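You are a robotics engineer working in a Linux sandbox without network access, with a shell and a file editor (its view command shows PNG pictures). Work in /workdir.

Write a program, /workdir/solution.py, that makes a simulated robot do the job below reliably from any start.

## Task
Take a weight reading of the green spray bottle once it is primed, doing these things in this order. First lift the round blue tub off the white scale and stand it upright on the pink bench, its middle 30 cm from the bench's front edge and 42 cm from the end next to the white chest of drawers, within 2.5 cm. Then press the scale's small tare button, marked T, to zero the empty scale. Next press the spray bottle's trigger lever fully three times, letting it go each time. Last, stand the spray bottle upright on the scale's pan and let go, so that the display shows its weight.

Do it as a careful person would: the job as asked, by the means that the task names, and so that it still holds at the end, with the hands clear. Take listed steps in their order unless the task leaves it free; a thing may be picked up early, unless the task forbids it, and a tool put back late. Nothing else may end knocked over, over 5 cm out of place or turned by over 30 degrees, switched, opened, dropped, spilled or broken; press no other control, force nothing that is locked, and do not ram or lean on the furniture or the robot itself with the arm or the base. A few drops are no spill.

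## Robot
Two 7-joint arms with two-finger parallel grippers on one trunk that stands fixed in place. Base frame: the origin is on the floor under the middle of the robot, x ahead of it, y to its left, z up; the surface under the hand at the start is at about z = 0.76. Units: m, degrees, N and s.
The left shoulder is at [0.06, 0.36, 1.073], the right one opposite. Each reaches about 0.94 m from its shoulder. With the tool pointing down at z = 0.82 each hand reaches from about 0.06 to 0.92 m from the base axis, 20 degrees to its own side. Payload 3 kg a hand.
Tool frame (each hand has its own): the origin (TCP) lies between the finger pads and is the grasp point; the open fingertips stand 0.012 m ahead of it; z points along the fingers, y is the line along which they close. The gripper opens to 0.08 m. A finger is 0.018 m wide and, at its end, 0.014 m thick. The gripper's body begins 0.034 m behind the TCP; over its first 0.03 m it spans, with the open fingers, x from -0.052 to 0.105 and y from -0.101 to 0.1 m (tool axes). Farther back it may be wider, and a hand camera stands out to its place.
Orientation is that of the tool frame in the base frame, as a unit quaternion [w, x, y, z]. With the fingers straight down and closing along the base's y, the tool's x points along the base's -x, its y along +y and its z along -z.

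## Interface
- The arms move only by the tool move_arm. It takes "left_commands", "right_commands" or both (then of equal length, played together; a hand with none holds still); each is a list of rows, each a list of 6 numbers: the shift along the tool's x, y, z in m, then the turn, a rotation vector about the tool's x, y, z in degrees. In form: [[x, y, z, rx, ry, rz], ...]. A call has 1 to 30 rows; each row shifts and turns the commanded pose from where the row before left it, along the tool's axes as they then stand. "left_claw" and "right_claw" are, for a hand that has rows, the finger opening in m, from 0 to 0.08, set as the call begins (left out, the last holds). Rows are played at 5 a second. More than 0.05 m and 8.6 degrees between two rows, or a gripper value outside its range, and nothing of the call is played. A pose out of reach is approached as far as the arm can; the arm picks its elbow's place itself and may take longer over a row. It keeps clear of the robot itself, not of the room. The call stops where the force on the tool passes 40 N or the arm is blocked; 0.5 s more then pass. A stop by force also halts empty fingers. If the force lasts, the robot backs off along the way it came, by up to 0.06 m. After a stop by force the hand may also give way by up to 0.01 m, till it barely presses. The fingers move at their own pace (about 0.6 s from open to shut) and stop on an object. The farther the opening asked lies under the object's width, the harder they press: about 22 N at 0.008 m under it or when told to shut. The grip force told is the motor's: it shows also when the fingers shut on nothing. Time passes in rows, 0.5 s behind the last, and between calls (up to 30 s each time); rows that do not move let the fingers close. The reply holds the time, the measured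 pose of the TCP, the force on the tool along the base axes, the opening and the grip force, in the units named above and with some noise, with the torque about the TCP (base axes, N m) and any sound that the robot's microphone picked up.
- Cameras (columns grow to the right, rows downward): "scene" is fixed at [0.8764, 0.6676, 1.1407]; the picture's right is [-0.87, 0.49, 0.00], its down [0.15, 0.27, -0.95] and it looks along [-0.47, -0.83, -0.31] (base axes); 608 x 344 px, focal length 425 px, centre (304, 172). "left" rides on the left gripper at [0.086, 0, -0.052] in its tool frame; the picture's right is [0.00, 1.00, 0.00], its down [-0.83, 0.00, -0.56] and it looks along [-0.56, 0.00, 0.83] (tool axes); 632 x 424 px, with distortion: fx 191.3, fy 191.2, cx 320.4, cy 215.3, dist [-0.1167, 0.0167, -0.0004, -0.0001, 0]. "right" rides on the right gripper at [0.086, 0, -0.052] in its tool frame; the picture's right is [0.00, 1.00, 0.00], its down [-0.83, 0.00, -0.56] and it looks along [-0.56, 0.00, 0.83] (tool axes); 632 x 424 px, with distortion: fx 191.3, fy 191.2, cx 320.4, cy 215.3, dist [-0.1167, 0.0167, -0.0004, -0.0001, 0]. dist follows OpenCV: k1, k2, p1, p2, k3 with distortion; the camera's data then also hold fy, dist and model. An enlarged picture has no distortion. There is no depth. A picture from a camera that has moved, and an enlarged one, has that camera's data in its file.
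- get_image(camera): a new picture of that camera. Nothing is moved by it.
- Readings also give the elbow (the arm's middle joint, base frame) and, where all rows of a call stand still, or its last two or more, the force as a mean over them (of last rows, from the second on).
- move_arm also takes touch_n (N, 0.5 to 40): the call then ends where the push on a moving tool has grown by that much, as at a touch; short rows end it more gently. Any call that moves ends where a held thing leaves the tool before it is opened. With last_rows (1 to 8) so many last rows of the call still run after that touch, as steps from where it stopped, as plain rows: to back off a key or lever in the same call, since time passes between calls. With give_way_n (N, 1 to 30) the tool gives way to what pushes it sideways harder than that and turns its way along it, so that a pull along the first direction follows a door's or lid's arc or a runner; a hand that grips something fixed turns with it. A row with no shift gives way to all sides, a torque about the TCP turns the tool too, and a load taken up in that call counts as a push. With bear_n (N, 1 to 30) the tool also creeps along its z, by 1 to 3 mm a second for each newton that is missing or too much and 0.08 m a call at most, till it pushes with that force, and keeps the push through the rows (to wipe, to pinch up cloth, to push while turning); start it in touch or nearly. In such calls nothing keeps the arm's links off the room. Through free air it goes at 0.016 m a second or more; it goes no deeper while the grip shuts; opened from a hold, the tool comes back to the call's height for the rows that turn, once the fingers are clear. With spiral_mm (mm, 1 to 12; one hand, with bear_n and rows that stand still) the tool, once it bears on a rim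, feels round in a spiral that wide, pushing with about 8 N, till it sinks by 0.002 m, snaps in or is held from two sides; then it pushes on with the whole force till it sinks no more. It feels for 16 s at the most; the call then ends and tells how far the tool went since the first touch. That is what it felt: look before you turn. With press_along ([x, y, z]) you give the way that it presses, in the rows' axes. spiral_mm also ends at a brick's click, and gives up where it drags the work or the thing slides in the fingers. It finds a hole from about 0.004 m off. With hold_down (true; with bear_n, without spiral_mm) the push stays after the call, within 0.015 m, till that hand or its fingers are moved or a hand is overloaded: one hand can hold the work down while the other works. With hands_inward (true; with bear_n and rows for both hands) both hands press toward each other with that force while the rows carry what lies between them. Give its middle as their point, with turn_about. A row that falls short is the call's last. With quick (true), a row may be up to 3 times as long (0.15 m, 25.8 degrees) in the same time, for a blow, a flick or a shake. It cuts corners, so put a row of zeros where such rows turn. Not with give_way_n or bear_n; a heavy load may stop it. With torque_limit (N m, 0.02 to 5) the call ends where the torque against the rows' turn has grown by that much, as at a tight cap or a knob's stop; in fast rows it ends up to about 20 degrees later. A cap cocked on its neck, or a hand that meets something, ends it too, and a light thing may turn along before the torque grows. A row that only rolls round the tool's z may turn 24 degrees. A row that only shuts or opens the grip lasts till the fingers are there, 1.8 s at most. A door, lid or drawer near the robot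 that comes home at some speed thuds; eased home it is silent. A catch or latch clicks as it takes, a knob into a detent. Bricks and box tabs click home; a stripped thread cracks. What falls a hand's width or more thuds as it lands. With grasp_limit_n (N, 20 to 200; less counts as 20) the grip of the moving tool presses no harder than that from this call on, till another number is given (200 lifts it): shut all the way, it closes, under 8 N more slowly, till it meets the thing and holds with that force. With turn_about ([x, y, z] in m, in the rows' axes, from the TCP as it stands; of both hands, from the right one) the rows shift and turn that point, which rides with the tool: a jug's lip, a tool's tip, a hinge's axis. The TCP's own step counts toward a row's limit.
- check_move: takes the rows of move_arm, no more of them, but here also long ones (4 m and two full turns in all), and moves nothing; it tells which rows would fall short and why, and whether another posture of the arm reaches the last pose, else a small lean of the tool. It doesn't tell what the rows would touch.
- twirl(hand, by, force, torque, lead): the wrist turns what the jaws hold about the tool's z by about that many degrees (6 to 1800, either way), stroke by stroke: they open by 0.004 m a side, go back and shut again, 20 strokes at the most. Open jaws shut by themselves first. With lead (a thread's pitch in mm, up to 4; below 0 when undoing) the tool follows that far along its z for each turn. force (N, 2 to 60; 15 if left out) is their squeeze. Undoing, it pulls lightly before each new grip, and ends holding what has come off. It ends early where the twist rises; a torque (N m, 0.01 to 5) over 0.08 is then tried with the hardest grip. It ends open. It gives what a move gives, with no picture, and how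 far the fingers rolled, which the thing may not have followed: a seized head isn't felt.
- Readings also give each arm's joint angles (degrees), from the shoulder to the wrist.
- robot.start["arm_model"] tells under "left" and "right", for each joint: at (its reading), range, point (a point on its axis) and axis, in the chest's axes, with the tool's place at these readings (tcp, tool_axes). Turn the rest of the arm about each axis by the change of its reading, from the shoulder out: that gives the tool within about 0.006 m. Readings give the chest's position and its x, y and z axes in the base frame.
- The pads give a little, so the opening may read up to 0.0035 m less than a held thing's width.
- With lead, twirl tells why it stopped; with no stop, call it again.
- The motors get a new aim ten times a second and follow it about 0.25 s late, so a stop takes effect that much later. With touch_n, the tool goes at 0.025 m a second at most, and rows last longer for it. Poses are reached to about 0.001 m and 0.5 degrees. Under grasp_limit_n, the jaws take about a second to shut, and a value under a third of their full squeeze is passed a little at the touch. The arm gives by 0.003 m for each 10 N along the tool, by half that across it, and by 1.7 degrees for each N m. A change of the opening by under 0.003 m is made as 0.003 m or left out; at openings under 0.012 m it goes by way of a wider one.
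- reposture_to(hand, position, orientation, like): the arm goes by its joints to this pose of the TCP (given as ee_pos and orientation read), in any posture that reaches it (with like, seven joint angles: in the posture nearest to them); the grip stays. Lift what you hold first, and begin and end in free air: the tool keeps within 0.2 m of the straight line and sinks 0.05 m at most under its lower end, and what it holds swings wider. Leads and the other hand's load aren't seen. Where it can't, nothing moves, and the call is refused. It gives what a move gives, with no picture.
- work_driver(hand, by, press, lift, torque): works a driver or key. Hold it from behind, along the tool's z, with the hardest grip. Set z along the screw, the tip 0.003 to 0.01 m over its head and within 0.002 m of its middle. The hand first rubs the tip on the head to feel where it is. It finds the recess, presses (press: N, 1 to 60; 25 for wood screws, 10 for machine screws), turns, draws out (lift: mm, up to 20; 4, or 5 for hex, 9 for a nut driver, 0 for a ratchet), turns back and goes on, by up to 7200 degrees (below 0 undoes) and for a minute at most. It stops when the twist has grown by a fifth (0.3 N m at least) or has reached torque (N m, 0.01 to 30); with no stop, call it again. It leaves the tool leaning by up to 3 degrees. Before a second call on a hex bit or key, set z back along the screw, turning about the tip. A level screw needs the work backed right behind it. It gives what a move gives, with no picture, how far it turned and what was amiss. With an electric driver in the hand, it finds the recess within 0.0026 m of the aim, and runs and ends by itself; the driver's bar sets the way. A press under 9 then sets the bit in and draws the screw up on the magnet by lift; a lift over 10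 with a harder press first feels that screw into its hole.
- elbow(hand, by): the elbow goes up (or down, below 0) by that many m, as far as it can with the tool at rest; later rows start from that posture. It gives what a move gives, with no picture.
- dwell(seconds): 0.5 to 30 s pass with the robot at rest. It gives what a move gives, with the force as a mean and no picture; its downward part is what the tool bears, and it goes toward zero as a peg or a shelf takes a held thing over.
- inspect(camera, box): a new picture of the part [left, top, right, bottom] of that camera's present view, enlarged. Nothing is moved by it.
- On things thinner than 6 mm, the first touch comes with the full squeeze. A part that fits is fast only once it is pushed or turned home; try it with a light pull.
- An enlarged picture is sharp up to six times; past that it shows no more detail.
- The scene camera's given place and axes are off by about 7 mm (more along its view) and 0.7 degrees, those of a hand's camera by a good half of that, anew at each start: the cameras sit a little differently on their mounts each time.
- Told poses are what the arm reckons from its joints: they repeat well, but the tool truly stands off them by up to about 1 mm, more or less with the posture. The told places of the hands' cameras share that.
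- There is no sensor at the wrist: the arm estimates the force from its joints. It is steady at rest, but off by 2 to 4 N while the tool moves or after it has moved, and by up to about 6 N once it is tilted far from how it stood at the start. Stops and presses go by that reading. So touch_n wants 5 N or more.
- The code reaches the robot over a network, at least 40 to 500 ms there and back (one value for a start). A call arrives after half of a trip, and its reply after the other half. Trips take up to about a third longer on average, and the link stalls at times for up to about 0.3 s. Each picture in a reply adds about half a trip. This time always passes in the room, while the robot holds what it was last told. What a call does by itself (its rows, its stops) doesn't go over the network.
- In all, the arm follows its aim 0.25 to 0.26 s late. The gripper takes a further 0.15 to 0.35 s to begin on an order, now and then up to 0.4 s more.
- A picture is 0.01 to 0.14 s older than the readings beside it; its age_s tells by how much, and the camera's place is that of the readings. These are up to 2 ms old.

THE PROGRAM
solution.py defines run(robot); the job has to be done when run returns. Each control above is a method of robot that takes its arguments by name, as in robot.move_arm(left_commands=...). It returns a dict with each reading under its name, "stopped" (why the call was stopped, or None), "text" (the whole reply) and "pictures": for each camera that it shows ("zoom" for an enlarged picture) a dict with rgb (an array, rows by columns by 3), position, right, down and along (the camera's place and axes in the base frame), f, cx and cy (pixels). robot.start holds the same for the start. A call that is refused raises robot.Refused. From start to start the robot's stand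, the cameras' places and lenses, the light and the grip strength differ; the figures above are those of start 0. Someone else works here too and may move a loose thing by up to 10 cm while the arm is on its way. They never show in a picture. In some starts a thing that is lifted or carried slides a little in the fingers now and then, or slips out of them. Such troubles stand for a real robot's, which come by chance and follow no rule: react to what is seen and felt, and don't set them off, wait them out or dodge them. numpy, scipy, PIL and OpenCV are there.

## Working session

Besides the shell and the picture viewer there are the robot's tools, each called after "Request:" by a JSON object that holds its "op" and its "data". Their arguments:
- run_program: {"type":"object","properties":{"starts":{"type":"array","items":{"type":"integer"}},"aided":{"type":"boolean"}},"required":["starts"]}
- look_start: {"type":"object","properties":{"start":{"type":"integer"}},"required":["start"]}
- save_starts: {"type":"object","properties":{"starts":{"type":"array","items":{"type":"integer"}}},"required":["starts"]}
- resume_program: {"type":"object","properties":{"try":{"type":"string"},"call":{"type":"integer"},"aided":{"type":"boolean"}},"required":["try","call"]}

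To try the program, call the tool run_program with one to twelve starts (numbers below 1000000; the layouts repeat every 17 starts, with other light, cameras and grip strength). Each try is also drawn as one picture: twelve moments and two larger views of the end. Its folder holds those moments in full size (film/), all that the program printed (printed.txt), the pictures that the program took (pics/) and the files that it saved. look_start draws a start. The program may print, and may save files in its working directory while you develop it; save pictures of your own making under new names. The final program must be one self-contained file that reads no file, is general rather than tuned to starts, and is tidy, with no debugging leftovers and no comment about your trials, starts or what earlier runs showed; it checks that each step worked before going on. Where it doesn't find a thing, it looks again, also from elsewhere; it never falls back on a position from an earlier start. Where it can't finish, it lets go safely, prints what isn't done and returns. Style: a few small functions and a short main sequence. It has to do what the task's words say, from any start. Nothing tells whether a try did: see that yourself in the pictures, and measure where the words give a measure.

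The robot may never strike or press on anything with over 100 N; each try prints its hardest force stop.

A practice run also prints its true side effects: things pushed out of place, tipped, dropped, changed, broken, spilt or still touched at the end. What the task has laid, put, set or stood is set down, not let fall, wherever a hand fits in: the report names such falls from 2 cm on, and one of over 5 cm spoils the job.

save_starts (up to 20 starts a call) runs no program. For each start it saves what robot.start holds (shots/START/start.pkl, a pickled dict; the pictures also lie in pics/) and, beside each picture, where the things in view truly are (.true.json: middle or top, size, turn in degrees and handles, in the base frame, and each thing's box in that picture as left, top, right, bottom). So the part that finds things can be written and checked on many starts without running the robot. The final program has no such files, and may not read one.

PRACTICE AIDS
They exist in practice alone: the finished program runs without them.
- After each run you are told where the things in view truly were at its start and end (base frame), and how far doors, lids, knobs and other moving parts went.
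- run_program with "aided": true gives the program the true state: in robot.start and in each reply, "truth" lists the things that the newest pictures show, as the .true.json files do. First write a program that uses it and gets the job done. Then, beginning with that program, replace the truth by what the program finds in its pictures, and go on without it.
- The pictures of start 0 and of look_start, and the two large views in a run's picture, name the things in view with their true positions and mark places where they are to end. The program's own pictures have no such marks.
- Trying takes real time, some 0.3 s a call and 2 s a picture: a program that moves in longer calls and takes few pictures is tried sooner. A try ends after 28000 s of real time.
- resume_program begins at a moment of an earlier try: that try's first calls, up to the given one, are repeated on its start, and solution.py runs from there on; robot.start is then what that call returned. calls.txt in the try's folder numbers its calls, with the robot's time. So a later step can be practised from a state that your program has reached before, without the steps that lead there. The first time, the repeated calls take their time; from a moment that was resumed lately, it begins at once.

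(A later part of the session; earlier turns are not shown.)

Request:
{"op": "run_program", "data": {"starts": [307,312,313,314,315,316,317,318,319,320,321,322], "aided": true}}

```text
start 307: the program ran to its end; ended at 190 s after 133 calls; force stops 0; side effects: none; picture: runs/030_start307/film.png
truly, at the start (base frame, m): hair mask tub middle [0.628, 0.11, 0.799], turned 90.0 degrees; kitchen scale tare button middle [0.524, 0.055, 0.779], slid to -0.0 (shut 0.0, open 0.002); water spray bottle trigger middle [0.57, -0.089, 0.941], turned to -0.0 degrees (shut 0.0, open 20.0); water spray bottle middle [0.57, -0.058, 0.873], turned 90.0 degrees; kitchen scale pan top [0.628, 0.11, 0.778], turned -90.0 degrees; olive handbag flap middle [0.618, -0.27, 0.888], turned to -0.0 degrees (shut 0.0, open 150.0); olive handbag middle [0.64, -0.27, 0.83], turned -90.0 degrees; hair mask tub lid middle [0.628, 0.11, 0.817], turned 90.0 degrees; desk fan vanes middle [0.879, 0.08, 1.025], turned to -0.0 degrees (shut 0.0, open 180.0); kitchen scale middle [0.61, 0.11, 0.769], turned -90.0 degrees; index card middle [0.565, -0.06, 0.76], turned -180.0 degrees; index card middle [0.7, -0.06, 0.76], turned -180.0 degrees; ink pad middle [0.805, -0.19, 0.768], turned -90.0 degrees; desk fan speed dial middle [0.85, 0.084, 0.807], turned to 0.0 degrees (shut 0.0, open 120.0); rubber stamp middle [0.8, -0.055, 0.799], turned -90.0 degrees; desk fan middle [0.92, 0.075, 0.959], turned -98.0 degrees
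truly, at the end (base frame, m): hair mask tub middle [0.529, -0.198, 0.781], turned 90.0 degrees; packing bench top [0.75, -0.53, 0.76], turned 90.0 degrees; kitchen scale tare button middle [0.524, 0.055, 0.779], slid to -0.0 (shut 0.0, open 0.002); water spray bottle trigger middle [0.626, 0.069, 0.958], turned to -0.0 degrees (shut 0.0, open 20.0); water spray bottle middle [0.629, 0.1, 0.89], turned 85.0 degrees; kitchen scale pan top [0.628, 0.11, 0.778], turned -90.0 degrees; olive handbag flap middle [0.618, -0.27, 0.888], turned to -0.0 degrees (shut 0.0, open 150.0); highlighter box middle [0.59, -0.48, 0.764], turned -48.0 degrees; nude eyeshadow palette lid middle [0.61, -0.59, 0.771], turned to -0.0 degrees (shut 0.0, open 120.0); nude eyeshadow palette middle [0.61, -0.59, 0.764], turned -98.0 degrees; kitchen scale middle [0.61, 0.11, 0.769], turned -90.0 degrees; binder clip lever middle [0.674, -0.481, 0.768], turned to -0.0 degrees (shut 0.0, open 41.0)
truly, parts that move: kitchen scale tare button slides from 0 (shut) to 2 (open) mm: -0 at the start, -0 to 1.5 on the way, -0 at the end; water spray bottle trigger turns from 0 (shut) to 20 (open) degrees: -0 at the start, -0 to 20 on the way, -0 at the end; olive handbag flap turns from 0 (shut) to 150 (open) degrees: -0 at the start, -0 to -0 on the way, -0 at the end; desk fan vanes turns from 0 (shut) to 180 (open) degrees: -0 at the start, -0 to -0 on the way, -0 at the end; desk fan speed dial turns from 0 (shut) to 120 (open) degrees: 0 at the start, 0 to 0 on the way, 0 at the end; nude eyeshadow palette lid turns from 0 (shut) to 120 (open) degrees: -0 at the start, -0 to -0 on the way, -0 at the end; binder clip lever turns from 0 (shut) to 41 (open) degrees: -0 at the start, -0 to -0 on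 the way, -0 at the end
Done.

start 312: the program ran to its end; ended at 197 s after 137 calls; force stops 0; side effects: none; picture: runs/030_start312/film.png
truly, at the start (base frame, m): hair mask tub middle [0.628, 0.21, 0.799], turned 90.0 degrees; kitchen scale tare button middle [0.524, 0.155, 0.779], slid to -0.0 (shut 0.0, open 0.002); water spray bottle trigger middle [0.57, 0.011, 0.941], turned to -0.0 degrees (shut 0.0, open 20.0); water spray bottle middle [0.57, 0.041, 0.873], turned 90.0 degrees; kitchen scale pan top [0.628, 0.21, 0.778], turned -90.0 degrees; olive handbag flap middle [0.618, -0.17, 0.888], turned to -0.0 degrees (shut 0.0, open 150.0); olive handbag middle [0.64, -0.17, 0.83], turned -90.0 degrees; index card middle [0.565, 0.04, 0.76], turned 180.0 degrees; hair mask tub lid middle [0.628, 0.21, 0.817], turned 90.0 degrees; index card middle [0.7, 0.04, 0.76], turned -180.0 degrees; kitchen scale middle [0.61, 0.21, 0.769], turned -90.0 degrees; ink pad middle [0.805, -0.09, 0.768], turned -90.0 degrees; desk fan vanes middle [0.879, 0.18, 1.025], turned to -0.0 degrees (shut 0.0, open 180.0); highlighter box middle [0.59, -0.38, 0.764], turned -48.0 degrees; rubber stamp middle [0.8, 0.045, 0.799], turned -90.0 degrees; nail polish bottle cap middle [0.825, -0.334, 0.797], turned -90.0 degrees
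truly, at the end (base frame, m): hair mask tub middle [0.523, -0.098, 0.781], turned 90.0 degrees; packing bench top [0.75, -0.43, 0.76], turned 90.0 degrees; kitchen scale tare button middle [0.524, 0.155, 0.779], slid to -0.0 (shut 0.0, open 0.002); water spray bottle trigger middle [0.628, 0.17, 0.958], turned to -0.0 degrees (shut 0.0, open 20.0); water spray bottle middle [0.63, 0.2, 0.89], turned 85.0 degrees; kitchen scale pan top [0.628, 0.21, 0.778], turned -90.0 degrees; nude eyeshadow palette lid middle [0.61, -0.49, 0.771], turned to -0.0 degrees (shut 0.0, open 120.0); nude eyeshadow palette middle [0.61, -0.49, 0.764], turned -98.0 degrees; makeup brush middle [0.52, -0.74, 0.776], turned 94.0 degrees; highlighter box middle [0.59, -0.38, 0.764], turned -48.0 degrees; hair mask tub lid middle [0.523, -0.098, 0.799], turned 90.0 degrees; olive handbag flap middle [0.618, -0.17, 0.888], turned to -0.0 degrees (shut 0.0, open 150.0); makeup brush middle [0.585, -0.74, 0.776], turned 87.0 degrees; thin bangle middle [0.645, -0.595, 0.762], turned 120.0 degrees; index card middle [0.565, 0.041, 0.76], turned -179.0 degrees; kitchen scale middle [0.61, 0.21, 0.769], turned -90.0 degrees
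truly, parts that move: kitchen scale tare button slides from 0 (shut) to 2 (open) mm: -0 at the start, -0 to 1.6 on the way, -0 at the end; water spray bottle trigger turns from 0 (shut) to 20 (open) degrees: -0 at the start, -0 to 20 on the way, -0 at the end; olive handbag flap turns from 0 (shut) to 150 (open) degrees: -0 at the start, -0 to -0 on the way, -0 at the end; desk fan vanes turns from 0 (shut) to 180 (open) degrees: -0 at the start, -0 to -0 on the way, -0 at the end; nude eyeshadow palette lid turns from 0 (shut) to 120 (open) degrees: -0 at the start, -0 to -0 on the way, -0 at the end; desk fan speed dial turns from 0 (shut) to 120 (open) degrees: 0 at the start, 0 to 0 on the way, 0 at the end; binder clip lever turns from 0 (shut) to 41 (open) degrees: -0 at the start, -0 to -0 on the way, -0 at the end
Done.

start 313: the program ran to its end; ended at 180 s after 133 calls; force stops 0; side effects: none; picture: runs/030_start313/film.png
truly, at the start (base frame, m): hair mask tub middle [0.628, 0.11, 0.799], turned 90.0 degrees; packing bench top [0.75, -0.53, 0.76], turned 90.0 degrees; kitchen scale tare button middle [0.524, 0.055, 0.779], slid to -0.0 (shut 0.0, open 0.002); water spray bottle trigger middle [0.57, -0.089, 0.941], turned to -0.0 degrees (shut 0.0, open 20.0); water spray bottle middle [0.57, -0.058, 0.873], turned 90.0 degrees; kitchen scale pan top [0.628, 0.11, 0.778], turned -90.0 degrees; olive handbag flap middle [0.618, -0.27, 0.888], turned to -0.0 degrees (shut 0.0, open 150.0); hair mask tub lid middle [0.628, 0.11, 0.817], turned 90.0 degrees; olive handbag middle [0.64, -0.27, 0.83], turned -90.0 degrees; kitchen scale middle [0.61, 0.11, 0.769], turned -90.0 degrees; index card middle [0.565, -0.06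, 0.76], turned -180.0 degrees; index card middle [0.7, -0.06, 0.76], turned -180.0 degrees; desk fan vanes middle [0.879, 0.08, 1.025], turned to -0.0 degrees (shut 0.0, open 180.0); ink pad middle [0.805, -0.19, 0.768], turned -90.0 degrees; highlighter box middle [0.59, -0.48, 0.764], turned -48.0 degrees
truly, at the end (base frame, m): hair mask tub middle [0.527, -0.195, 0.781], turned 90.0 degrees; packing bench top [0.75, -0.53, 0.76], turned 90.0 degrees; kitchen scale tare button middle [0.524, 0.055, 0.779], slid to -0.0 (shut 0.0, open 0.002); water spray bottle trigger middle [0.63, 0.07, 0.958], turned to -0.0 degrees (shut 0.0, open 20.0); water spray bottle middle [0.632, 0.101, 0.89], turned 87.0 degrees; kitchen scale pan top [0.628, 0.11, 0.778], turned -90.0 degrees; olive handbag flap middle [0.618, -0.27, 0.888], turned to -0.0 degrees (shut 0.0, open 150.0); highlighter box middle [0.59, -0.48, 0.764], turned -48.0 degrees; nude eyeshadow palette lid middle [0.61, -0.59, 0.771], turned to -0.0 degrees (shut 0.0, open 120.0); nude eyeshadow palette middle [0.61, -0.59, 0.764], turned -98.0 degrees; kitchen scale middle [0.61, 0.11, 0.769], turned -90.0 degrees; binder clip lever middle [0.674, -0.481, 0.768], turned to -0.0 degrees (shut 0.0, open 41.0)
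truly, parts that move: kitchen scale tare button slides from 0 (shut) to 2 (open) mm: -0 at the start, -0 to 1.5 on the way, -0 at the end; water spray bottle trigger turns from 0 (shut) to 20 (open) degrees: -0 at the start, -0 to 20 on the way, -0 at the end; olive handbag flap turns from 0 (shut) to 150 (open) degrees: -0 at the start, -0 to -0 on the way, -0 at the end; desk fan vanes turns from 0 (shut) to 180 (open) degrees: -0 at the start, -0 to -0 on the way, -0 at the end; nude eyeshadow palette lid turns from 0 (shut) to 120 (open) degrees: -0 at the start, -0 to -0 on the way, -0 at the end; binder clip lever turns from 0 (shut) to 41 (open) degrees: -0 at the start, -0 to -0 on the way, -0 at the end; desk fan speed dial turns from 0 (shut) to 120 (open) degrees: 0 at the start, 0 to 0 on the way, 0 at the end
Done.

start 314: the program ran to its end; ended at 165 s after 132 calls; force stops 0; side effects: none; picture: runs/030_start314/film.png
truly, at the start (base frame, m): hair mask tub middle [0.578, 0.16, 0.799], turned 90.0 degrees; packing bench top [0.7, -0.48, 0.76], turned 90.0 degrees; kitchen scale tare button middle [0.474, 0.105, 0.779], slid to -0.0 (shut 0.0, open 0.002); water spray bottle trigger middle [0.52, -0.039, 0.941], turned to -0.0 degrees (shut 0.0, open 20.0); water spray bottle middle [0.52, -0.008, 0.873], turned 90.0 degrees; kitchen scale pan top [0.578, 0.16, 0.778], turned -90.0 degrees; olive handbag flap middle [0.568, -0.22, 0.888], turned to -0.0 degrees (shut 0.0, open 150.0); hair mask tub lid middle [0.578, 0.16, 0.817], turned 90.0 degrees; olive handbag middle [0.59, -0.22, 0.83], turned -90.0 degrees; kitchen scale middle [0.56, 0.16, 0.769], turned -90.0 degrees; desk fan vanes middle [0.829, 0.13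, 1.025], turned to -0.0 degrees (shut 0.0, open 180.0); hand cream pot lid middle [0.695, -0.35, 0.796], turned -90.0 degrees; highlighter box middle [0.54, -0.43, 0.764], turned -48.0 degrees; binder clip lever middle [0.624, -0.431, 0.768], turned to -0.0 degrees (shut 0.0, open 41.0); nail polish bottle cap middle [0.775, -0.384, 0.797], turned -90.0 degrees; ink pad middle [0.755, -0.14, 0.768], turned -90.0 degrees
truly, at the end (base frame, m): hair mask tub middle [0.472, -0.148, 0.781], turned 90.0 degrees; packing bench top [0.7, -0.48, 0.76], turned 90.0 degrees; kitchen scale tare button middle [0.474, 0.105, 0.779], slid to -0.0 (shut 0.0, open 0.002); water spray bottle trigger middle [0.576, 0.122, 0.958], turned to -0.0 degrees (shut 0.0, open 20.0); water spray bottle middle [0.578, 0.153, 0.89], turned 88.0 degrees; kitchen scale pan top [0.578, 0.16, 0.778], turned -90.0 degrees; nude eyeshadow palette lid middle [0.56, -0.54, 0.771], turned to -0.0 degrees (shut 0.0, open 120.0); nude eyeshadow palette middle [0.56, -0.54, 0.764], turned -98.0 degrees; highlighter box middle [0.54, -0.43, 0.764], turned -48.0 degrees; olive handbag flap middle [0.568, -0.22, 0.888], turned to -0.0 degrees (shut 0.0, open 150.0); desk fan vanes middle [0.829, 0.13, 1.025], turned to -0.0 degrees (shut 0.0, open 180.0); binder clip lever middle [0.624, -0.431, 0.768], turned to -0.0 degrees (shut 0.0, open 41.0); thin bangle middle [0.595, -0.645, 0.762], turned 120.0 degrees; kitchen scale middle [0.56, 0.16, 0.769], turned -90.0 degrees; makeup brush middle [0.47, -0.79, 0.776], turned 94.0 degrees; index card middle [0.515, -0.011, 0.76], turned 180.0 degrees
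truly, parts that move: kitchen scale tare button slides from 0 (shut) to 2 (open) mm: -0 at the start, -0 to 1.5 on the way, -0 at the end; water spray bottle trigger turns from 0 (shut) to 20 (open) degrees: -0 at the start, -0 to 20 on the way, -0 at the end; olive handbag flap turns from 0 (shut) to 150 (open) degrees: -0 at the start, -0 to -0 on the way, -0 at the end; desk fan vanes turns from 0 (shut) to 180 (open) degrees: -0 at the start, -0 to -0 on the way, -0 at the end; binder clip lever turns from 0 (shut) to 41 (open) degrees: -0 at the start, -0 to -0 on the way, -0 at the end; desk fan speed dial turns from 0 (shut) to 120 (open) degrees: 0 at the start, 0 to 0 on the way, 0 at the end; nude eyeshadow palette lid turns from 0 (shut) to 120 (open) degrees: -0 at the start, -0 to -0 on the way, -0 at the end
Done.

start 315: the program ran to its end; ended at 197 s after 160 calls; force stops 0; side effects: none; picture: runs/030_start315/film.png
truly, at the start (base frame, m): hair mask tub middle [0.628, 0.21, 0.799], turned 90.0 degrees; packing bench top [0.75, -0.43, 0.76], turned 90.0 degrees; kitchen scale tare button middle [0.524, 0.155, 0.779], slid to -0.0 (shut 0.0, open 0.002); water spray bottle trigger middle [0.57, 0.011, 0.941], turned to -0.0 degrees (shut 0.0, open 20.0); water spray bottle middle [0.57, 0.042, 0.873], turned 90.0 degrees; kitchen scale pan top [0.628, 0.21, 0.778], turned -90.0 degrees; olive handbag flap middle [0.618, -0.17, 0.888], turned to -0.0 degrees (shut 0.0, open 150.0); olive handbag middle [0.64, -0.17, 0.83], turned -90.0 degrees; hair mask tub lid middle [0.628, 0.21, 0.817], turned 90.0 degrees; kitchen scale middle [0.61, 0.21, 0.769], turned -90.0 degrees; highlighter box middle [0.59, -0.38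, 0.764], turned -48.0 degrees; index card middle [0.565, 0.04, 0.76], turned -180.0 degrees; binder clip lever middle [0.674, -0.381, 0.768], turned to -0.0 degrees (shut 0.0, open 41.0); ink pad middle [0.805, -0.09, 0.768], turned -90.0 degrees; nail polish bottle cap middle [0.825, -0.334, 0.797], turned -90.0 degrees; index card middle [0.7, 0.04, 0.76], turned -180.0 degrees
truly, at the end (base frame, m): hair mask tub middle [0.525, -0.1, 0.781], turned 90.0 degrees; packing bench top [0.75, -0.43, 0.76], turned 90.0 degrees; kitchen scale tare button middle [0.524, 0.155, 0.779], slid to -0.0 (shut 0.0, open 0.002); water spray bottle trigger middle [0.626, 0.171, 0.958], turned to -0.0 degrees (shut 0.0, open 20.0); water spray bottle middle [0.626, 0.201, 0.89], turned 89.0 degrees; kitchen scale pan top [0.628, 0.21, 0.778], turned -90.0 degrees; nude eyeshadow palette lid middle [0.61, -0.49, 0.771], turned to -0.0 degrees (shut 0.0, open 120.0); nude eyeshadow palette middle [0.61, -0.49, 0.764], turned -98.0 degrees; makeup brush middle [0.52, -0.74, 0.776], turned 94.0 degrees; highlighter box middle [0.59, -0.38, 0.764], turned -48.0 degrees; hair mask tub lid middle [0.525, -0.1, 0.799], turned 90.0 degrees; olive handbag flap middle [0.618, -0.17, 0.888], turned to -0.0 degrees (shut 0.0, open 150.0); makeup brush middle [0.585, -0.74, 0.776], turned 87.0 degrees; thin bangle middle [0.645, -0.595, 0.762], turned 120.0 degrees; index card middle [0.565, 0.037, 0.76], turned -180.0 degrees; kitchen scale middle [0.61, 0.21, 0.769], turned -90.0 degrees
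truly, parts that move: kitchen scale tare button slides from 0 (shut) to 2 (open) mm: -0 at the start, -0 to 1.6 on the way, -0 at the end; water spray bottle trigger turns from 0 (shut) to 20 (open) degrees: -0 at the start, -0 to 20 on the way, -0 at the end; olive handbag flap turns from 0 (shut) to 150 (open) degrees: -0 at the start, -0 to -0 on the way, -0 at the end; binder clip lever turns from 0 (shut) to 41 (open) degrees: -0 at the start, -0 to -0 on the way, -0 at the end; nude eyeshadow palette lid turns from 0 (shut) to 120 (open) degrees: -0 at the start, -0 to -0 on the way, -0 at the end; desk fan vanes turns from 0 (shut) to 180 (open) degrees: -0 at the start, -0 to -0 on the way, -0 at the end; desk fan speed dial turns from 0 (shut) to 120 (open) degrees: 0 at the start, 0 to 0 on the way, 0 at the end
move_tub: the tub slid in the fingers
Done.

start 316: the program ran to its end; ended at 155 s after 135 calls; force stops 0; side effects: none; picture: runs/030_start316/film.png
truly, at the start (base frame, m): hair mask tub middle [0.628, 0.11, 0.799], turned 90.0 degrees; packing bench top [0.75, -0.53, 0.76], turned 90.0 degrees; kitchen scale tare button middle [0.524, 0.055, 0.779], slid to -0.0 (shut 0.0, open 0.002); water spray bottle trigger middle [0.57, -0.089, 0.941], turned to -0.0 degrees (shut 0.0, open 20.0); water spray bottle middle [0.57, -0.058, 0.873], turned 90.0 degrees; kitchen scale pan top [0.628, 0.11, 0.778], turned -90.0 degrees; olive handbag flap middle [0.618, -0.27, 0.888], turned to -0.0 degrees (shut 0.0, open 150.0); olive handbag middle [0.64, -0.27, 0.83], turned -90.0 degrees; hair mask tub lid middle [0.628, 0.11, 0.817], turned 90.0 degrees; kitchen scale middle [0.61, 0.11, 0.769], turned -90.0 degrees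; highlighter box middle [0.59, -0.48, 0.764], turned -48.0 degrees; binder clip lever middle [0.674, -0.481, 0.768], turned to -0.0 degrees (shut 0.0, open 41.0); nail polish bottle cap middle [0.825, -0.434, 0.797], turned -90.0 degrees; ink pad middle [0.805, -0.19, 0.768], turned -90.0 degrees; nail polish bottle cap middle [0.819, -0.482, 0.797], turned -90.0 degrees; desk fan vanes middle [0.879, 0.08, 1.025], turned to -0.0 degrees (shut 0.0, open 180.0)
truly, at the end (base frame, m): hair mask tub middle [0.522, -0.198, 0.781], turned 90.0 degrees; packing bench top [0.75, -0.53, 0.76], turned 90.0 degrees; kitchen scale tare button middle [0.524, 0.055, 0.779], slid to -0.0 (shut 0.0, open 0.002); water spray bottle trigger middle [0.628, 0.072, 0.958], turned to -0.0 degrees (shut 0.0, open 20.0); water spray bottle middle [0.629, 0.102, 0.89], turned 89.0 degrees; kitchen scale pan top [0.628, 0.11, 0.778], turned -90.0 degrees; olive handbag flap middle [0.618, -0.27, 0.888], turned to -0.0 degrees (shut 0.0, open 150.0); highlighter box middle [0.59, -0.48, 0.764], turned -48.0 degrees; nude eyeshadow palette lid middle [0.61, -0.59, 0.771], turned to -0.0 degrees (shut 0.0, open 120.0); nude eyeshadow palette middle [0.61, -0.59, 0.764], turned -98.0 degrees; kitchen scale middle [0.61, 0.11, 0.769], turned -90.0 degrees; binder clip lever middle [0.674, -0.481, 0.768], turned to -0.0 degrees (shut 0.0, open 41.0)
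truly, parts that move: kitchen scale tare button slides from 0 (shut) to 2 (open) mm: -0 at the start, -0 to 1.5 on the way, -0 at the end; water spray bottle trigger turns from 0 (shut) to 20 (open) degrees: -0 at the start, -0 to 20 on the way, -0 at the end; olive handbag flap turns from 0 (shut) to 150 (open) degrees: -0 at the start, -0 to -0 on the way, -0 at the end; binder clip lever turns from 0 (shut) to 41 (open) degrees: -0 at the start, -0 to -0 on the way, -0 at the end; desk fan vanes turns from 0 (shut) to 180 (open) degrees: -0 at the start, -0 to -0 on the way, -0 at the end; desk fan speed dial turns from 0 (shut) to 120 (open) degrees: 0 at the start, 0 to 0 on the way, 0 at the end; nude eyeshadow palette lid turns from 0 (shut) to 120 (open) degrees: -0 at the start, -0 to -0 on the way, -0 at the end
Done.

start 317: the program ran to its end; ended at 155 s after 131 calls; force stops 0; side effects: none; picture: runs/030_start317/film.png
truly, at the start (base frame, m): hair mask tub middle [0.578, 0.16, 0.799], turned 90.0 degrees; packing bench top [0.7, -0.48, 0.76], turned 90.0 degrees; kitchen scale tare button middle [0.474, 0.105, 0.779], slid to -0.0 (shut 0.0, open 0.002); water spray bottle trigger middle [0.52, -0.039, 0.941], turned to -0.0 degrees (shut 0.0, open 20.0); water spray bottle middle [0.52, -0.009, 0.873], turned 90.0 degrees; kitchen scale pan top [0.578, 0.16, 0.778], turned -90.0 degrees; olive handbag flap middle [0.568, -0.22, 0.888], turned to -0.0 degrees (shut 0.0, open 150.0); hair mask tub lid middle [0.578, 0.16, 0.817], turned 90.0 degrees; olive handbag middle [0.59, -0.22, 0.83], turned -90.0 degrees; kitchen scale middle [0.56, 0.16, 0.769], turned -90.0 degrees; desk fan vanes middle [0.829, 0.13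, 1.025], turned to -0.0 degrees (shut 0.0, open 180.0); hand cream pot lid middle [0.695, -0.35, 0.796], turned -90.0 degrees; index card middle [0.515, -0.01, 0.76], turned 180.0 degrees; ink pad middle [0.755, -0.14, 0.768], turned -90.0 degrees; index card middle [0.65, -0.01, 0.76], turned -180.0 degrees; highlighter box middle [0.54, -0.43, 0.764], turned -48.0 degrees
truly, at the end (base frame, m): hair mask tub middle [0.479, -0.148, 0.781], turned 90.0 degrees; packing bench top [0.7, -0.48, 0.76], turned 90.0 degrees; kitchen scale tare button middle [0.474, 0.105, 0.779], slid to -0.0 (shut 0.0, open 0.002); water spray bottle trigger middle [0.575, 0.119, 0.958], turned to -0.0 degrees (shut 0.0, open 20.0); water spray bottle middle [0.579, 0.149, 0.89], turned 82.0 degrees; kitchen scale pan top [0.578, 0.16, 0.778], turned -90.0 degrees; nude eyeshadow palette lid middle [0.56, -0.54, 0.771], turned to -0.0 degrees (shut 0.0, open 120.0); nude eyeshadow palette middle [0.56, -0.54, 0.764], turned -98.0 degrees; highlighter box middle [0.54, -0.43, 0.764], turned -48.0 degrees; olive handbag flap middle [0.568, -0.22, 0.888], turned to -0.0 degrees (shut 0.0, open 150.0); binder clip lever middle [0.624, -0.431, 0.768], turned to -0.0 degrees (shut 0.0, open 41.0); desk fan vanes middle [0.829, 0.13, 1.025], turned to -0.0 degrees (shut 0.0, open 180.0); thin bangle middle [0.595, -0.645, 0.762], turned 120.0 degrees; kitchen scale middle [0.56, 0.16, 0.769], turned -90.0 degrees; makeup brush middle [0.47, -0.79, 0.776], turned 94.0 degrees; index card middle [0.516, -0.009, 0.76], turned -179.0 degrees
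truly, parts that move: kitchen scale tare button slides from 0 (shut) to 2 (open) mm: -0 at the start, -0 to 1.5 on the way, -0 at the end; water spray bottle trigger turns from 0 (shut) to 20 (open) degrees: -0 at the start, -0 to 20 on the way, -0 at the end; olive handbag flap turns from 0 (shut) to 150 (open) degrees: -0 at the start, -0 to -0 on the way, -0 at the end; desk fan vanes turns from 0 (shut) to 180 (open) degrees: -0 at the start, -0 to -0 on the way, -0 at the end; nude eyeshadow palette lid turns from 0 (shut) to 120 (open) degrees: -0 at the start, -0 to -0 on the way, -0 at the end; binder clip lever turns from 0 (shut) to 41 (open) degrees: -0 at the start, -0 to -0 on the way, -0 at the end; desk fan speed dial turns from 0 (shut) to 120 (open) degrees: 0 at the start, 0 to 0 on the way, 0 at the end
Done.

start 318: the program ran to its end; ended at 157 s after 131 calls; force stops 0; side effects: none; picture: runs/030_start318/film.png
truly, at the start (base frame, m): hair mask tub middle [0.628, 0.11, 0.799], turned 90.0 degrees; packing bench top [0.75, -0.53, 0.76], turned 90.0 degrees; kitchen scale tare button middle [0.524, 0.055, 0.779], slid to -0.0 (shut 0.0, open 0.002); water spray bottle trigger middle [0.57, -0.089, 0.941], turned to -0.0 degrees (shut 0.0, open 20.0); water spray bottle middle [0.57, -0.058, 0.873], turned 90.0 degrees; kitchen scale pan top [0.628, 0.11, 0.778], turned -90.0 degrees; olive handbag flap middle [0.618, -0.27, 0.888], turned to -0.0 degrees (shut 0.0, open 150.0); hair mask tub lid middle [0.628, 0.11, 0.817], turned 90.0 degrees; kitchen scale middle [0.61, 0.11, 0.769], turned -90.0 degrees; olive handbag middle [0.64, -0.27, 0.83], turned -90.0 degrees; desk fan vanes middle [0.879, 0.08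, 1.025], turned to -0.0 degrees (shut 0.0, open 180.0); index card middle [0.565, -0.06, 0.76], turned -180.0 degrees; hand cream pot lid middle [0.745, -0.4, 0.796], turned -90.0 degrees; face cloth middle [0.819, 0.471, 0.803], its own corners [[0.974, 0.313, 0.803], [0.977, 0.615, 0.803], [0.673, 0.623, 0.803], [0.671, 0.321, 0.803]], 100% lying open; ink pad middle [0.805, -0.19, 0.768], turned -90.0 degrees; desk fan speed dial middle [0.85, 0.084, 0.807], turned to 0.0 degrees (shut 0.0, open 120.0)
truly, at the end (base frame, m): hair mask tub middle [0.525, -0.196, 0.781], turned 90.0 degrees; packing bench top [0.75, -0.53, 0.76], turned 90.0 degrees; kitchen scale tare button middle [0.524, 0.055, 0.779], slid to -0.0 (shut 0.0, open 0.002); water spray bottle trigger middle [0.626, 0.071, 0.958], turned to -0.0 degrees (shut 0.0, open 20.0); water spray bottle middle [0.631, 0.101, 0.89], turned 81.0 degrees; kitchen scale pan top [0.628, 0.11, 0.778], turned -90.0 degrees; olive handbag flap middle [0.618, -0.27, 0.888], turned to -0.0 degrees (shut 0.0, open 150.0); highlighter box middle [0.59, -0.48, 0.764], turned -48.0 degrees; nude eyeshadow palette lid middle [0.61, -0.59, 0.771], turned to -0.0 degrees (shut 0.0, open 120.0); nude eyeshadow palette middle [0.61, -0.59, 0.764], turned -98.0 degrees; kitchen scale middle [0.61, 0.11, 0.769], turned -90.0 degrees; binder clip lever middle [0.674, -0.481, 0.768], turned to -0.0 degrees (shut 0.0, open 41.0)
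truly, parts that move: kitchen scale tare button slides from 0 (shut) to 2 (open) mm: -0 at the start, -0 to 1.5 on the way, -0 at the end; water spray bottle trigger turns from 0 (shut) to 20 (open) degrees: -0 at the start, -0 to 20 on the way, -0 at the end; olive handbag flap turns from 0 (shut) to 150 (open) degrees: -0 at the start, -0 to -0 on the way, -0 at the end; desk fan vanes turns from 0 (shut) to 180 (open) degrees: -0 at the start, -0 to -0 on the way, -0 at the end; desk fan speed dial turns from 0 (shut) to 120 (open) degrees: 0 at the start, 0 to 0 on the way, 0 at the end; nude eyeshadow palette lid turns from 0 (shut) to 120 (open) degrees: -0 at the start, -0 to -0 on the way, -0 at the end; binder clip lever turns from 0 (shut) to 41 (open) degrees: -0 at the start, -0 to -0 on the way, -0 at the end
Done.

start 319: the program ran to its end; ended at 187 s after 133 calls; force stops 0; side effects: none; picture: runs/030_start319/film.png
truly, at the start (base frame, m): hair mask tub middle [0.578, 0.16, 0.799], turned 90.0 degrees; packing bench top [0.7, -0.48, 0.76], turned 90.0 degrees; kitchen scale tare button middle [0.474, 0.105, 0.779], slid to -0.0 (shut 0.0, open 0.002); water spray bottle trigger middle [0.52, -0.039, 0.941], turned to -0.0 degrees (shut 0.0, open 20.0); water spray bottle middle [0.52, -0.009, 0.873], turned 90.0 degrees; kitchen scale pan top [0.578, 0.16, 0.778], turned -90.0 degrees; olive handbag flap middle [0.568, -0.22, 0.888], turned to -0.0 degrees (shut 0.0, open 150.0); olive handbag middle [0.59, -0.22, 0.83], turned -90.0 degrees; hair mask tub lid middle [0.578, 0.16, 0.817], turned 90.0 degrees; ink pad middle [0.755, -0.14, 0.768], turned -90.0 degrees; hand cream pot lid middle [0.695, -0.35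, 0.796], turned -90.0 degrees; kitchen scale middle [0.56, 0.16, 0.769], turned -90.0 degrees; rubber stamp middle [0.75, -0.005, 0.799], turned -90.0 degrees; hand cream pot middle [0.695, -0.35, 0.779], turned -90.0 degrees; desk fan vanes middle [0.829, 0.13, 1.025], turned to -0.0 degrees (shut 0.0, open 180.0); nail polish bottle cap middle [0.775, -0.384, 0.797], turned -90.0 degrees
truly, at the end (base frame, m): hair mask tub middle [0.476, -0.146, 0.781], turned 90.0 degrees; packing bench top [0.7, -0.48, 0.76], turned 90.0 degrees; kitchen scale tare button middle [0.474, 0.105, 0.779], slid to -0.0 (shut 0.0, open 0.002); water spray bottle trigger middle [0.579, 0.119, 0.958], turned to -0.0 degrees (shut 0.0, open 20.0); water spray bottle middle [0.58, 0.149, 0.89], turned 88.0 degrees; kitchen scale pan top [0.578, 0.16, 0.778], turned -90.0 degrees; nude eyeshadow palette lid middle [0.56, -0.54, 0.771], turned to -0.0 degrees (shut 0.0, open 120.0); nude eyeshadow palette middle [0.56, -0.54, 0.764], turned -98.0 degrees; highlighter box middle [0.54, -0.43, 0.764], turned -48.0 degrees; olive handbag flap middle [0.568, -0.22, 0.888], turned to -0.0 degrees (shut 0.0, open 150.0); desk fan vanes middle [0.829, 0.13, 1.025], turned to -0.0 degrees (shut 0.0, open 180.0); binder clip lever middle [0.624, -0.431, 0.768], turned to -0.0 degrees (shut 0.0, open 41.0); thin bangle middle [0.595, -0.645, 0.762], turned 120.0 degrees; kitchen scale middle [0.56, 0.16, 0.769], turned -90.0 degrees; makeup brush middle [0.47, -0.79, 0.776], turned 94.0 degrees; index card middle [0.515, -0.012, 0.76], turned -180.0 degrees
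truly, parts that move: kitchen scale tare button slides from 0 (shut) to 2 (open) mm: -0 at the start, -0 to 1.6 on the way, -0 at the end; water spray bottle trigger turns from 0 (shut) to 20 (open) degrees: -0 at the start, -0 to 20 on the way, -0 at the end; olive handbag flap turns from 0 (shut) to 150 (open) degrees: -0 at the start, -0 to -0 on the way, -0 at the end; desk fan vanes turns from 0 (shut) to 180 (open) degrees: -0 at the start, -0 to -0 on the way, -0 at the end; nude eyeshadow palette lid turns from 0 (shut) to 120 (open) degrees: -0 at the start, -0 to -0 on the way, -0 at the end; binder clip lever turns from 0 (shut) to 41 (open) degrees: -0 at the start, -0 to -0 on the way, -0 at the end; desk fan speed dial turns from 0 (shut) to 120 (open) degrees: 0 at the start, 0 to 0 on the way, 0 at the end; rose eyeshadow palette lid turns from 0 (shut) to 120 (open) degrees: -0 at the start, -0 to -0 on the way, -0 at the end
Done.

start 320: the program ran to its end; ended at 190 s after 149 calls; force stops 0; side effects: none; picture: runs/030_start320/film.png
truly, at the start (base frame, m): hair mask tub middle [0.628, 0.11, 0.799], turned 90.0 degrees; kitchen scale tare button middle [0.524, 0.055, 0.779], slid to -0.0 (shut 0.0, open 0.002); water spray bottle trigger middle [0.57, -0.089, 0.941], turned to -0.0 degrees (shut 0.0, open 20.0); water spray bottle middle [0.57, -0.058, 0.873], turned 90.0 degrees; kitchen scale pan top [0.628, 0.11, 0.778], turned -90.0 degrees; olive handbag flap middle [0.618, -0.27, 0.888], turned to -0.0 degrees (shut 0.0, open 150.0); olive handbag middle [0.64, -0.27, 0.83], turned -90.0 degrees; hair mask tub lid middle [0.628, 0.11, 0.817], turned 90.0 degrees; kitchen scale middle [0.61, 0.11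, 0.769], turned -90.0 degrees; index card middle [0.565, -0.06, 0.76], turned -180.0 degrees; desk fan vanes middle [0.879, 0.08, 1.025], turned to -0.0 degrees (shut 0.0, open 180.0); index card middle [0.7, -0.06, 0.76], turned -180.0 degrees; ink pad middle [0.805, -0.19, 0.768], turned -90.0 degrees; rubber stamp middle [0.8, -0.055, 0.799], turned -90.0 degrees; desk fan speed dial middle [0.85, 0.084, 0.807], turned to 0.0 degrees (shut 0.0, open 120.0); face cloth middle [0.819, 0.471, 0.803], its own corners [[0.974, 0.313, 0.803], [0.977, 0.615, 0.803], [0.673, 0.623, 0.803], [0.671, 0.321, 0.803]], 100% lying open
truly, at the end (base frame, m): hair mask tub middle [0.524, -0.202, 0.781], turned 90.0 degrees; packing bench top [0.75, -0.53, 0.76], turned 90.0 degrees; kitchen scale tare button middle [0.524, 0.055, 0.779], slid to -0.0 (shut 0.0, open 0.002); water spray bottle trigger middle [0.627, 0.073, 0.958], turned to -0.0 degrees (shut 0.0, open 20.0); water spray bottle middle [0.627, 0.104, 0.89], turned 89.0 degrees; kitchen scale pan top [0.628, 0.11, 0.778], turned -90.0 degrees; olive handbag flap middle [0.618, -0.27, 0.888], turned to -0.0 degrees (shut 0.0, open 150.0); highlighter box middle [0.59, -0.48, 0.764], turned -48.0 degrees; nude eyeshadow palette lid middle [0.61, -0.59, 0.771], turned to -0.0 degrees (shut 0.0, open 120.0); nude eyeshadow palette middle [0.61, -0.59, 0.764], turned -98.0 degrees; kitchen scale middle [0.61, 0.11, 0.769], turned -90.0 degrees; binder clip lever middle [0.674, -0.481, 0.768], turned to -0.0 degrees (shut 0.0, open 41.0)
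truly, parts that move: kitchen scale tare button slides from 0 (shut) to 2 (open) mm: -0 at the start, -0 to 1.4 on the way, -0 at the end; water spray bottle trigger turns from 0 (shut) to 20 (open) degrees: -0 at the start, -0 to 20 on the way, -0 at the end; olive handbag flap turns from 0 (shut) to 150 (open) degrees: -0 at the start, -0 to -0 on the way, -0 at the end; desk fan vanes turns from 0 (shut) to 180 (open) degrees: -0 at the start, -0 to -0 on the way, -0 at the end; desk fan speed dial turns from 0 (shut) to 120 (open) degrees: 0 at the start, 0 to 0 on the way, 0 at the end; nude eyeshadow palette lid turns from 0 (shut) to 120 (open) degrees: -0 at the start, -0 to -0 on the way, -0 at the end; binder clip lever turns from 0 (shut) to 41 (open) degrees: -0 at the start, -0 to -0 on the way, -0 at the end
weigh: stopped in row 3 (left hand): the held thing left the tool; the commanded pose is now the measured one
Done.

start 321: the program ran to its end; ended at 167 s after 133 calls; force stops 0; side effects: none; picture: runs/030_start321/film.png
truly, at the start (base frame, m): hair mask tub middle [0.578, 0.16, 0.799], turned 90.0 degrees; kitchen scale tare button middle [0.474, 0.105, 0.779], slid to -0.0 (shut 0.0, open 0.002); water spray bottle trigger middle [0.52, -0.039, 0.941], turned to -0.0 degrees (shut 0.0, open 20.0); water spray bottle middle [0.52, -0.008, 0.873], turned 90.0 degrees; kitchen scale pan top [0.578, 0.16, 0.778], turned -90.0 degrees; olive handbag flap middle [0.568, -0.22, 0.888], turned to -0.0 degrees (shut 0.0, open 150.0); olive handbag middle [0.59, -0.22, 0.83], turned -90.0 degrees; index card middle [0.65, -0.01, 0.76], turned -180.0 degrees; hair mask tub lid middle [0.578, 0.16, 0.817], turned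 90.0 degrees; ink pad middle [0.755, -0.14, 0.768], turned -90.0 degrees; index card middle [0.515, -0.01, 0.76], turned -180.0 degrees; rubber stamp middle [0.75, -0.005, 0.799], turned -90.0 degrees; hand cream pot lid middle [0.695, -0.35, 0.796], turned -90.0 degrees; kitchen scale middle [0.56, 0.16, 0.769], turned -90.0 degrees; hand cream pot middle [0.695, -0.35, 0.779], turned -90.0 degrees; desk fan vanes middle [0.829, 0.13, 1.025], turned to -0.0 degrees (shut 0.0, open 180.0)
truly, at the end (base frame, m): hair mask tub middle [0.477, -0.15, 0.781], turned 90.0 degrees; packing bench top [0.7, -0.48, 0.76], turned 90.0 degrees; kitchen scale tare button middle [0.474, 0.105, 0.779], slid to -0.0 (shut 0.0, open 0.002); water spray bottle trigger middle [0.578, 0.12, 0.958], turned to -0.0 degrees (shut 0.0, open 20.0); water spray bottle middle [0.579, 0.15, 0.89], turned 88.0 degrees; kitchen scale pan top [0.578, 0.16, 0.778], turned -90.0 degrees; nude eyeshadow palette lid middle [0.56, -0.54, 0.771], turned to -0.0 degrees (shut 0.0, open 120.0); nude eyeshadow palette middle [0.56, -0.54, 0.764], turned -98.0 degrees; highlighter box middle [0.54, -0.43, 0.764], turned -48.0 degrees; olive handbag flap middle [0.568, -0.22, 0.888], turned to -0.0 degrees (shut 0.0, open 150.0); binder clip lever middle [0.624, -0.431, 0.768], turned to -0.0 degrees (shut 0.0, open 41.0); desk fan vanes middle [0.829, 0.13, 1.025], turned to -0.0 degrees (shut 0.0, open 180.0); thin bangle middle [0.595, -0.645, 0.762], turned 120.0 degrees; kitchen scale middle [0.56, 0.16, 0.769], turned -90.0 degrees; makeup brush middle [0.47, -0.79, 0.776], turned 94.0 degrees; index card middle [0.515, -0.017, 0.76], turned 180.0 degrees
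truly, parts that move: kitchen scale tare button slides from 0 (shut) to 2 (open) mm: -0 at the start, -0 to 1.6 on the way, -0 at the end; water spray bottle trigger turns from 0 (shut) to 20 (open) degrees: -0 at the start, -0 to 20 on the way, -0 at the end; olive handbag flap turns from 0 (shut) to 150 (open) degrees: -0 at the start, -0 to -0 on the way, -0 at the end; desk fan vanes turns from 0 (shut) to 180 (open) degrees: -0 at the start, -0 to -0 on the way, -0 at the end; nude eyeshadow palette lid turns from 0 (shut) to 120 (open) degrees: -0 at the start, -0 to -0 on the way, -0 at the end; binder clip lever turns from 0 (shut) to 41 (open) degrees: -0 at the start, -0 to -0 on the way, -0 at the end; rose eyeshadow palette lid turns from 0 (shut) to 120 (open) degrees: -0 at the start, -0 to -0 on the way, -0 at the end; desk fan speed dial turns from 0 (shut) to 120 (open) degrees: 0 at the start, 0 to 0 on the way, 0 at the end
Done.

start 322: the program ran to its end; ended at 186 s after 131 calls; force stops 0; side effects: none; picture: runs/030_start322/film.png
truly, at the start (base frame, m): hair mask tub middle [0.578, 0.16, 0.799], turned 90.0 degrees; packing bench top [0.7, -0.48, 0.76], turned 90.0 degrees; kitchen scale tare button middle [0.474, 0.105, 0.779], slid to -0.0 (shut 0.0, open 0.002); water spray bottle trigger middle [0.52, -0.039, 0.941], turned to -0.0 degrees (shut 0.0, open 20.0); water spray bottle middle [0.52, -0.009, 0.873], turned 90.0 degrees; kitchen scale pan top [0.578, 0.16, 0.778], turned -90.0 degrees; olive handbag flap middle [0.568, -0.22, 0.888], turned to -0.0 degrees (shut 0.0, open 150.0); hair mask tub lid middle [0.578, 0.16, 0.817], turned 90.0 degrees; olive handbag middle [0.59, -0.22, 0.83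], turned -90.0 degrees; kitchen scale middle [0.56, 0.16, 0.769], turned -90.0 degrees; desk fan vanes middle [0.829, 0.13, 1.025], turned to -0.0 degrees (shut 0.0, open 180.0); index card middle [0.515, -0.01, 0.76], turned 180.0 degrees; hand cream pot lid middle [0.695, -0.35, 0.796], turned -90.0 degrees; index card middle [0.65, -0.01, 0.76], turned -180.0 degrees; ink pad middle [0.755, -0.14, 0.768], turned -90.0 degrees; rubber stamp middle [0.75, -0.005, 0.799], turned -90.0 degrees
truly, at the end (base frame, m): hair mask tub middle [0.478, -0.151, 0.781], turned 90.0 degrees; packing bench top [0.7, -0.48, 0.76], turned 90.0 degrees; kitchen scale tare button middle [0.474, 0.105, 0.779], slid to -0.0 (shut 0.0, open 0.002); water spray bottle trigger middle [0.578, 0.116, 0.958], turned to -0.0 degrees (shut 0.0, open 20.0); water spray bottle middle [0.579, 0.146, 0.89], turned 89.0 degrees; kitchen scale pan top [0.578, 0.16, 0.778], turned -90.0 degrees; nude eyeshadow palette lid middle [0.56, -0.54, 0.771], turned to -0.0 degrees (shut 0.0, open 120.0); nude eyeshadow palette middle [0.56, -0.54, 0.764], turned -98.0 degrees; highlighter box middle [0.54, -0.43, 0.764], turned -48.0 degrees; olive handbag flap middle [0.568, -0.22, 0.888], turned to -0.0 degrees (shut 0.0, open 150.0); desk fan vanes middle [0.829, 0.13, 1.025], turned to -0.0 degrees (shut 0.0, open 180.0); binder clip lever middle [0.624, -0.431, 0.768], turned to -0.0 degrees (shut 0.0, open 41.0); thin bangle middle [0.595, -0.645, 0.762], turned 120.0 degrees; kitchen scale middle [0.56, 0.16, 0.769], turned -90.0 degrees; makeup brush middle [0.47, -0.79, 0.776], turned 94.0 degrees; index card middle [0.515, -0.012, 0.76], turned 180.0 degrees
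truly, parts that move: kitchen scale tare button slides from 0 (shut) to 2 (open) mm: -0 at the start, -0 to 1.6 on the way, -0 at the end; water spray bottle trigger turns from 0 (shut) to 20 (open) degrees: -0 at the start, -0 to 20 on the way, -0 at the end; olive handbag flap turns from 0 (shut) to 150 (open) degrees: -0 at the start, -0 to -0 on the way, -0 at the end; desk fan vanes turns from 0 (shut) to 180 (open) degrees: -0 at the start, -0 to -0 on the way, -0 at the end; nude eyeshadow palette lid turns from 0 (shut) to 120 (open) degrees: -0 at the start, -0 to -0 on the way, -0 at the end; binder clip lever turns from 0 (shut) to 41 (open) degrees: -0 at the start, -0 to -0 on the way, -0 at the end; desk fan speed dial turns from 0 (shut) to 120 (open) degrees: 0 at the start, 0 to 0 on the way, 0 at the end
Done.
```

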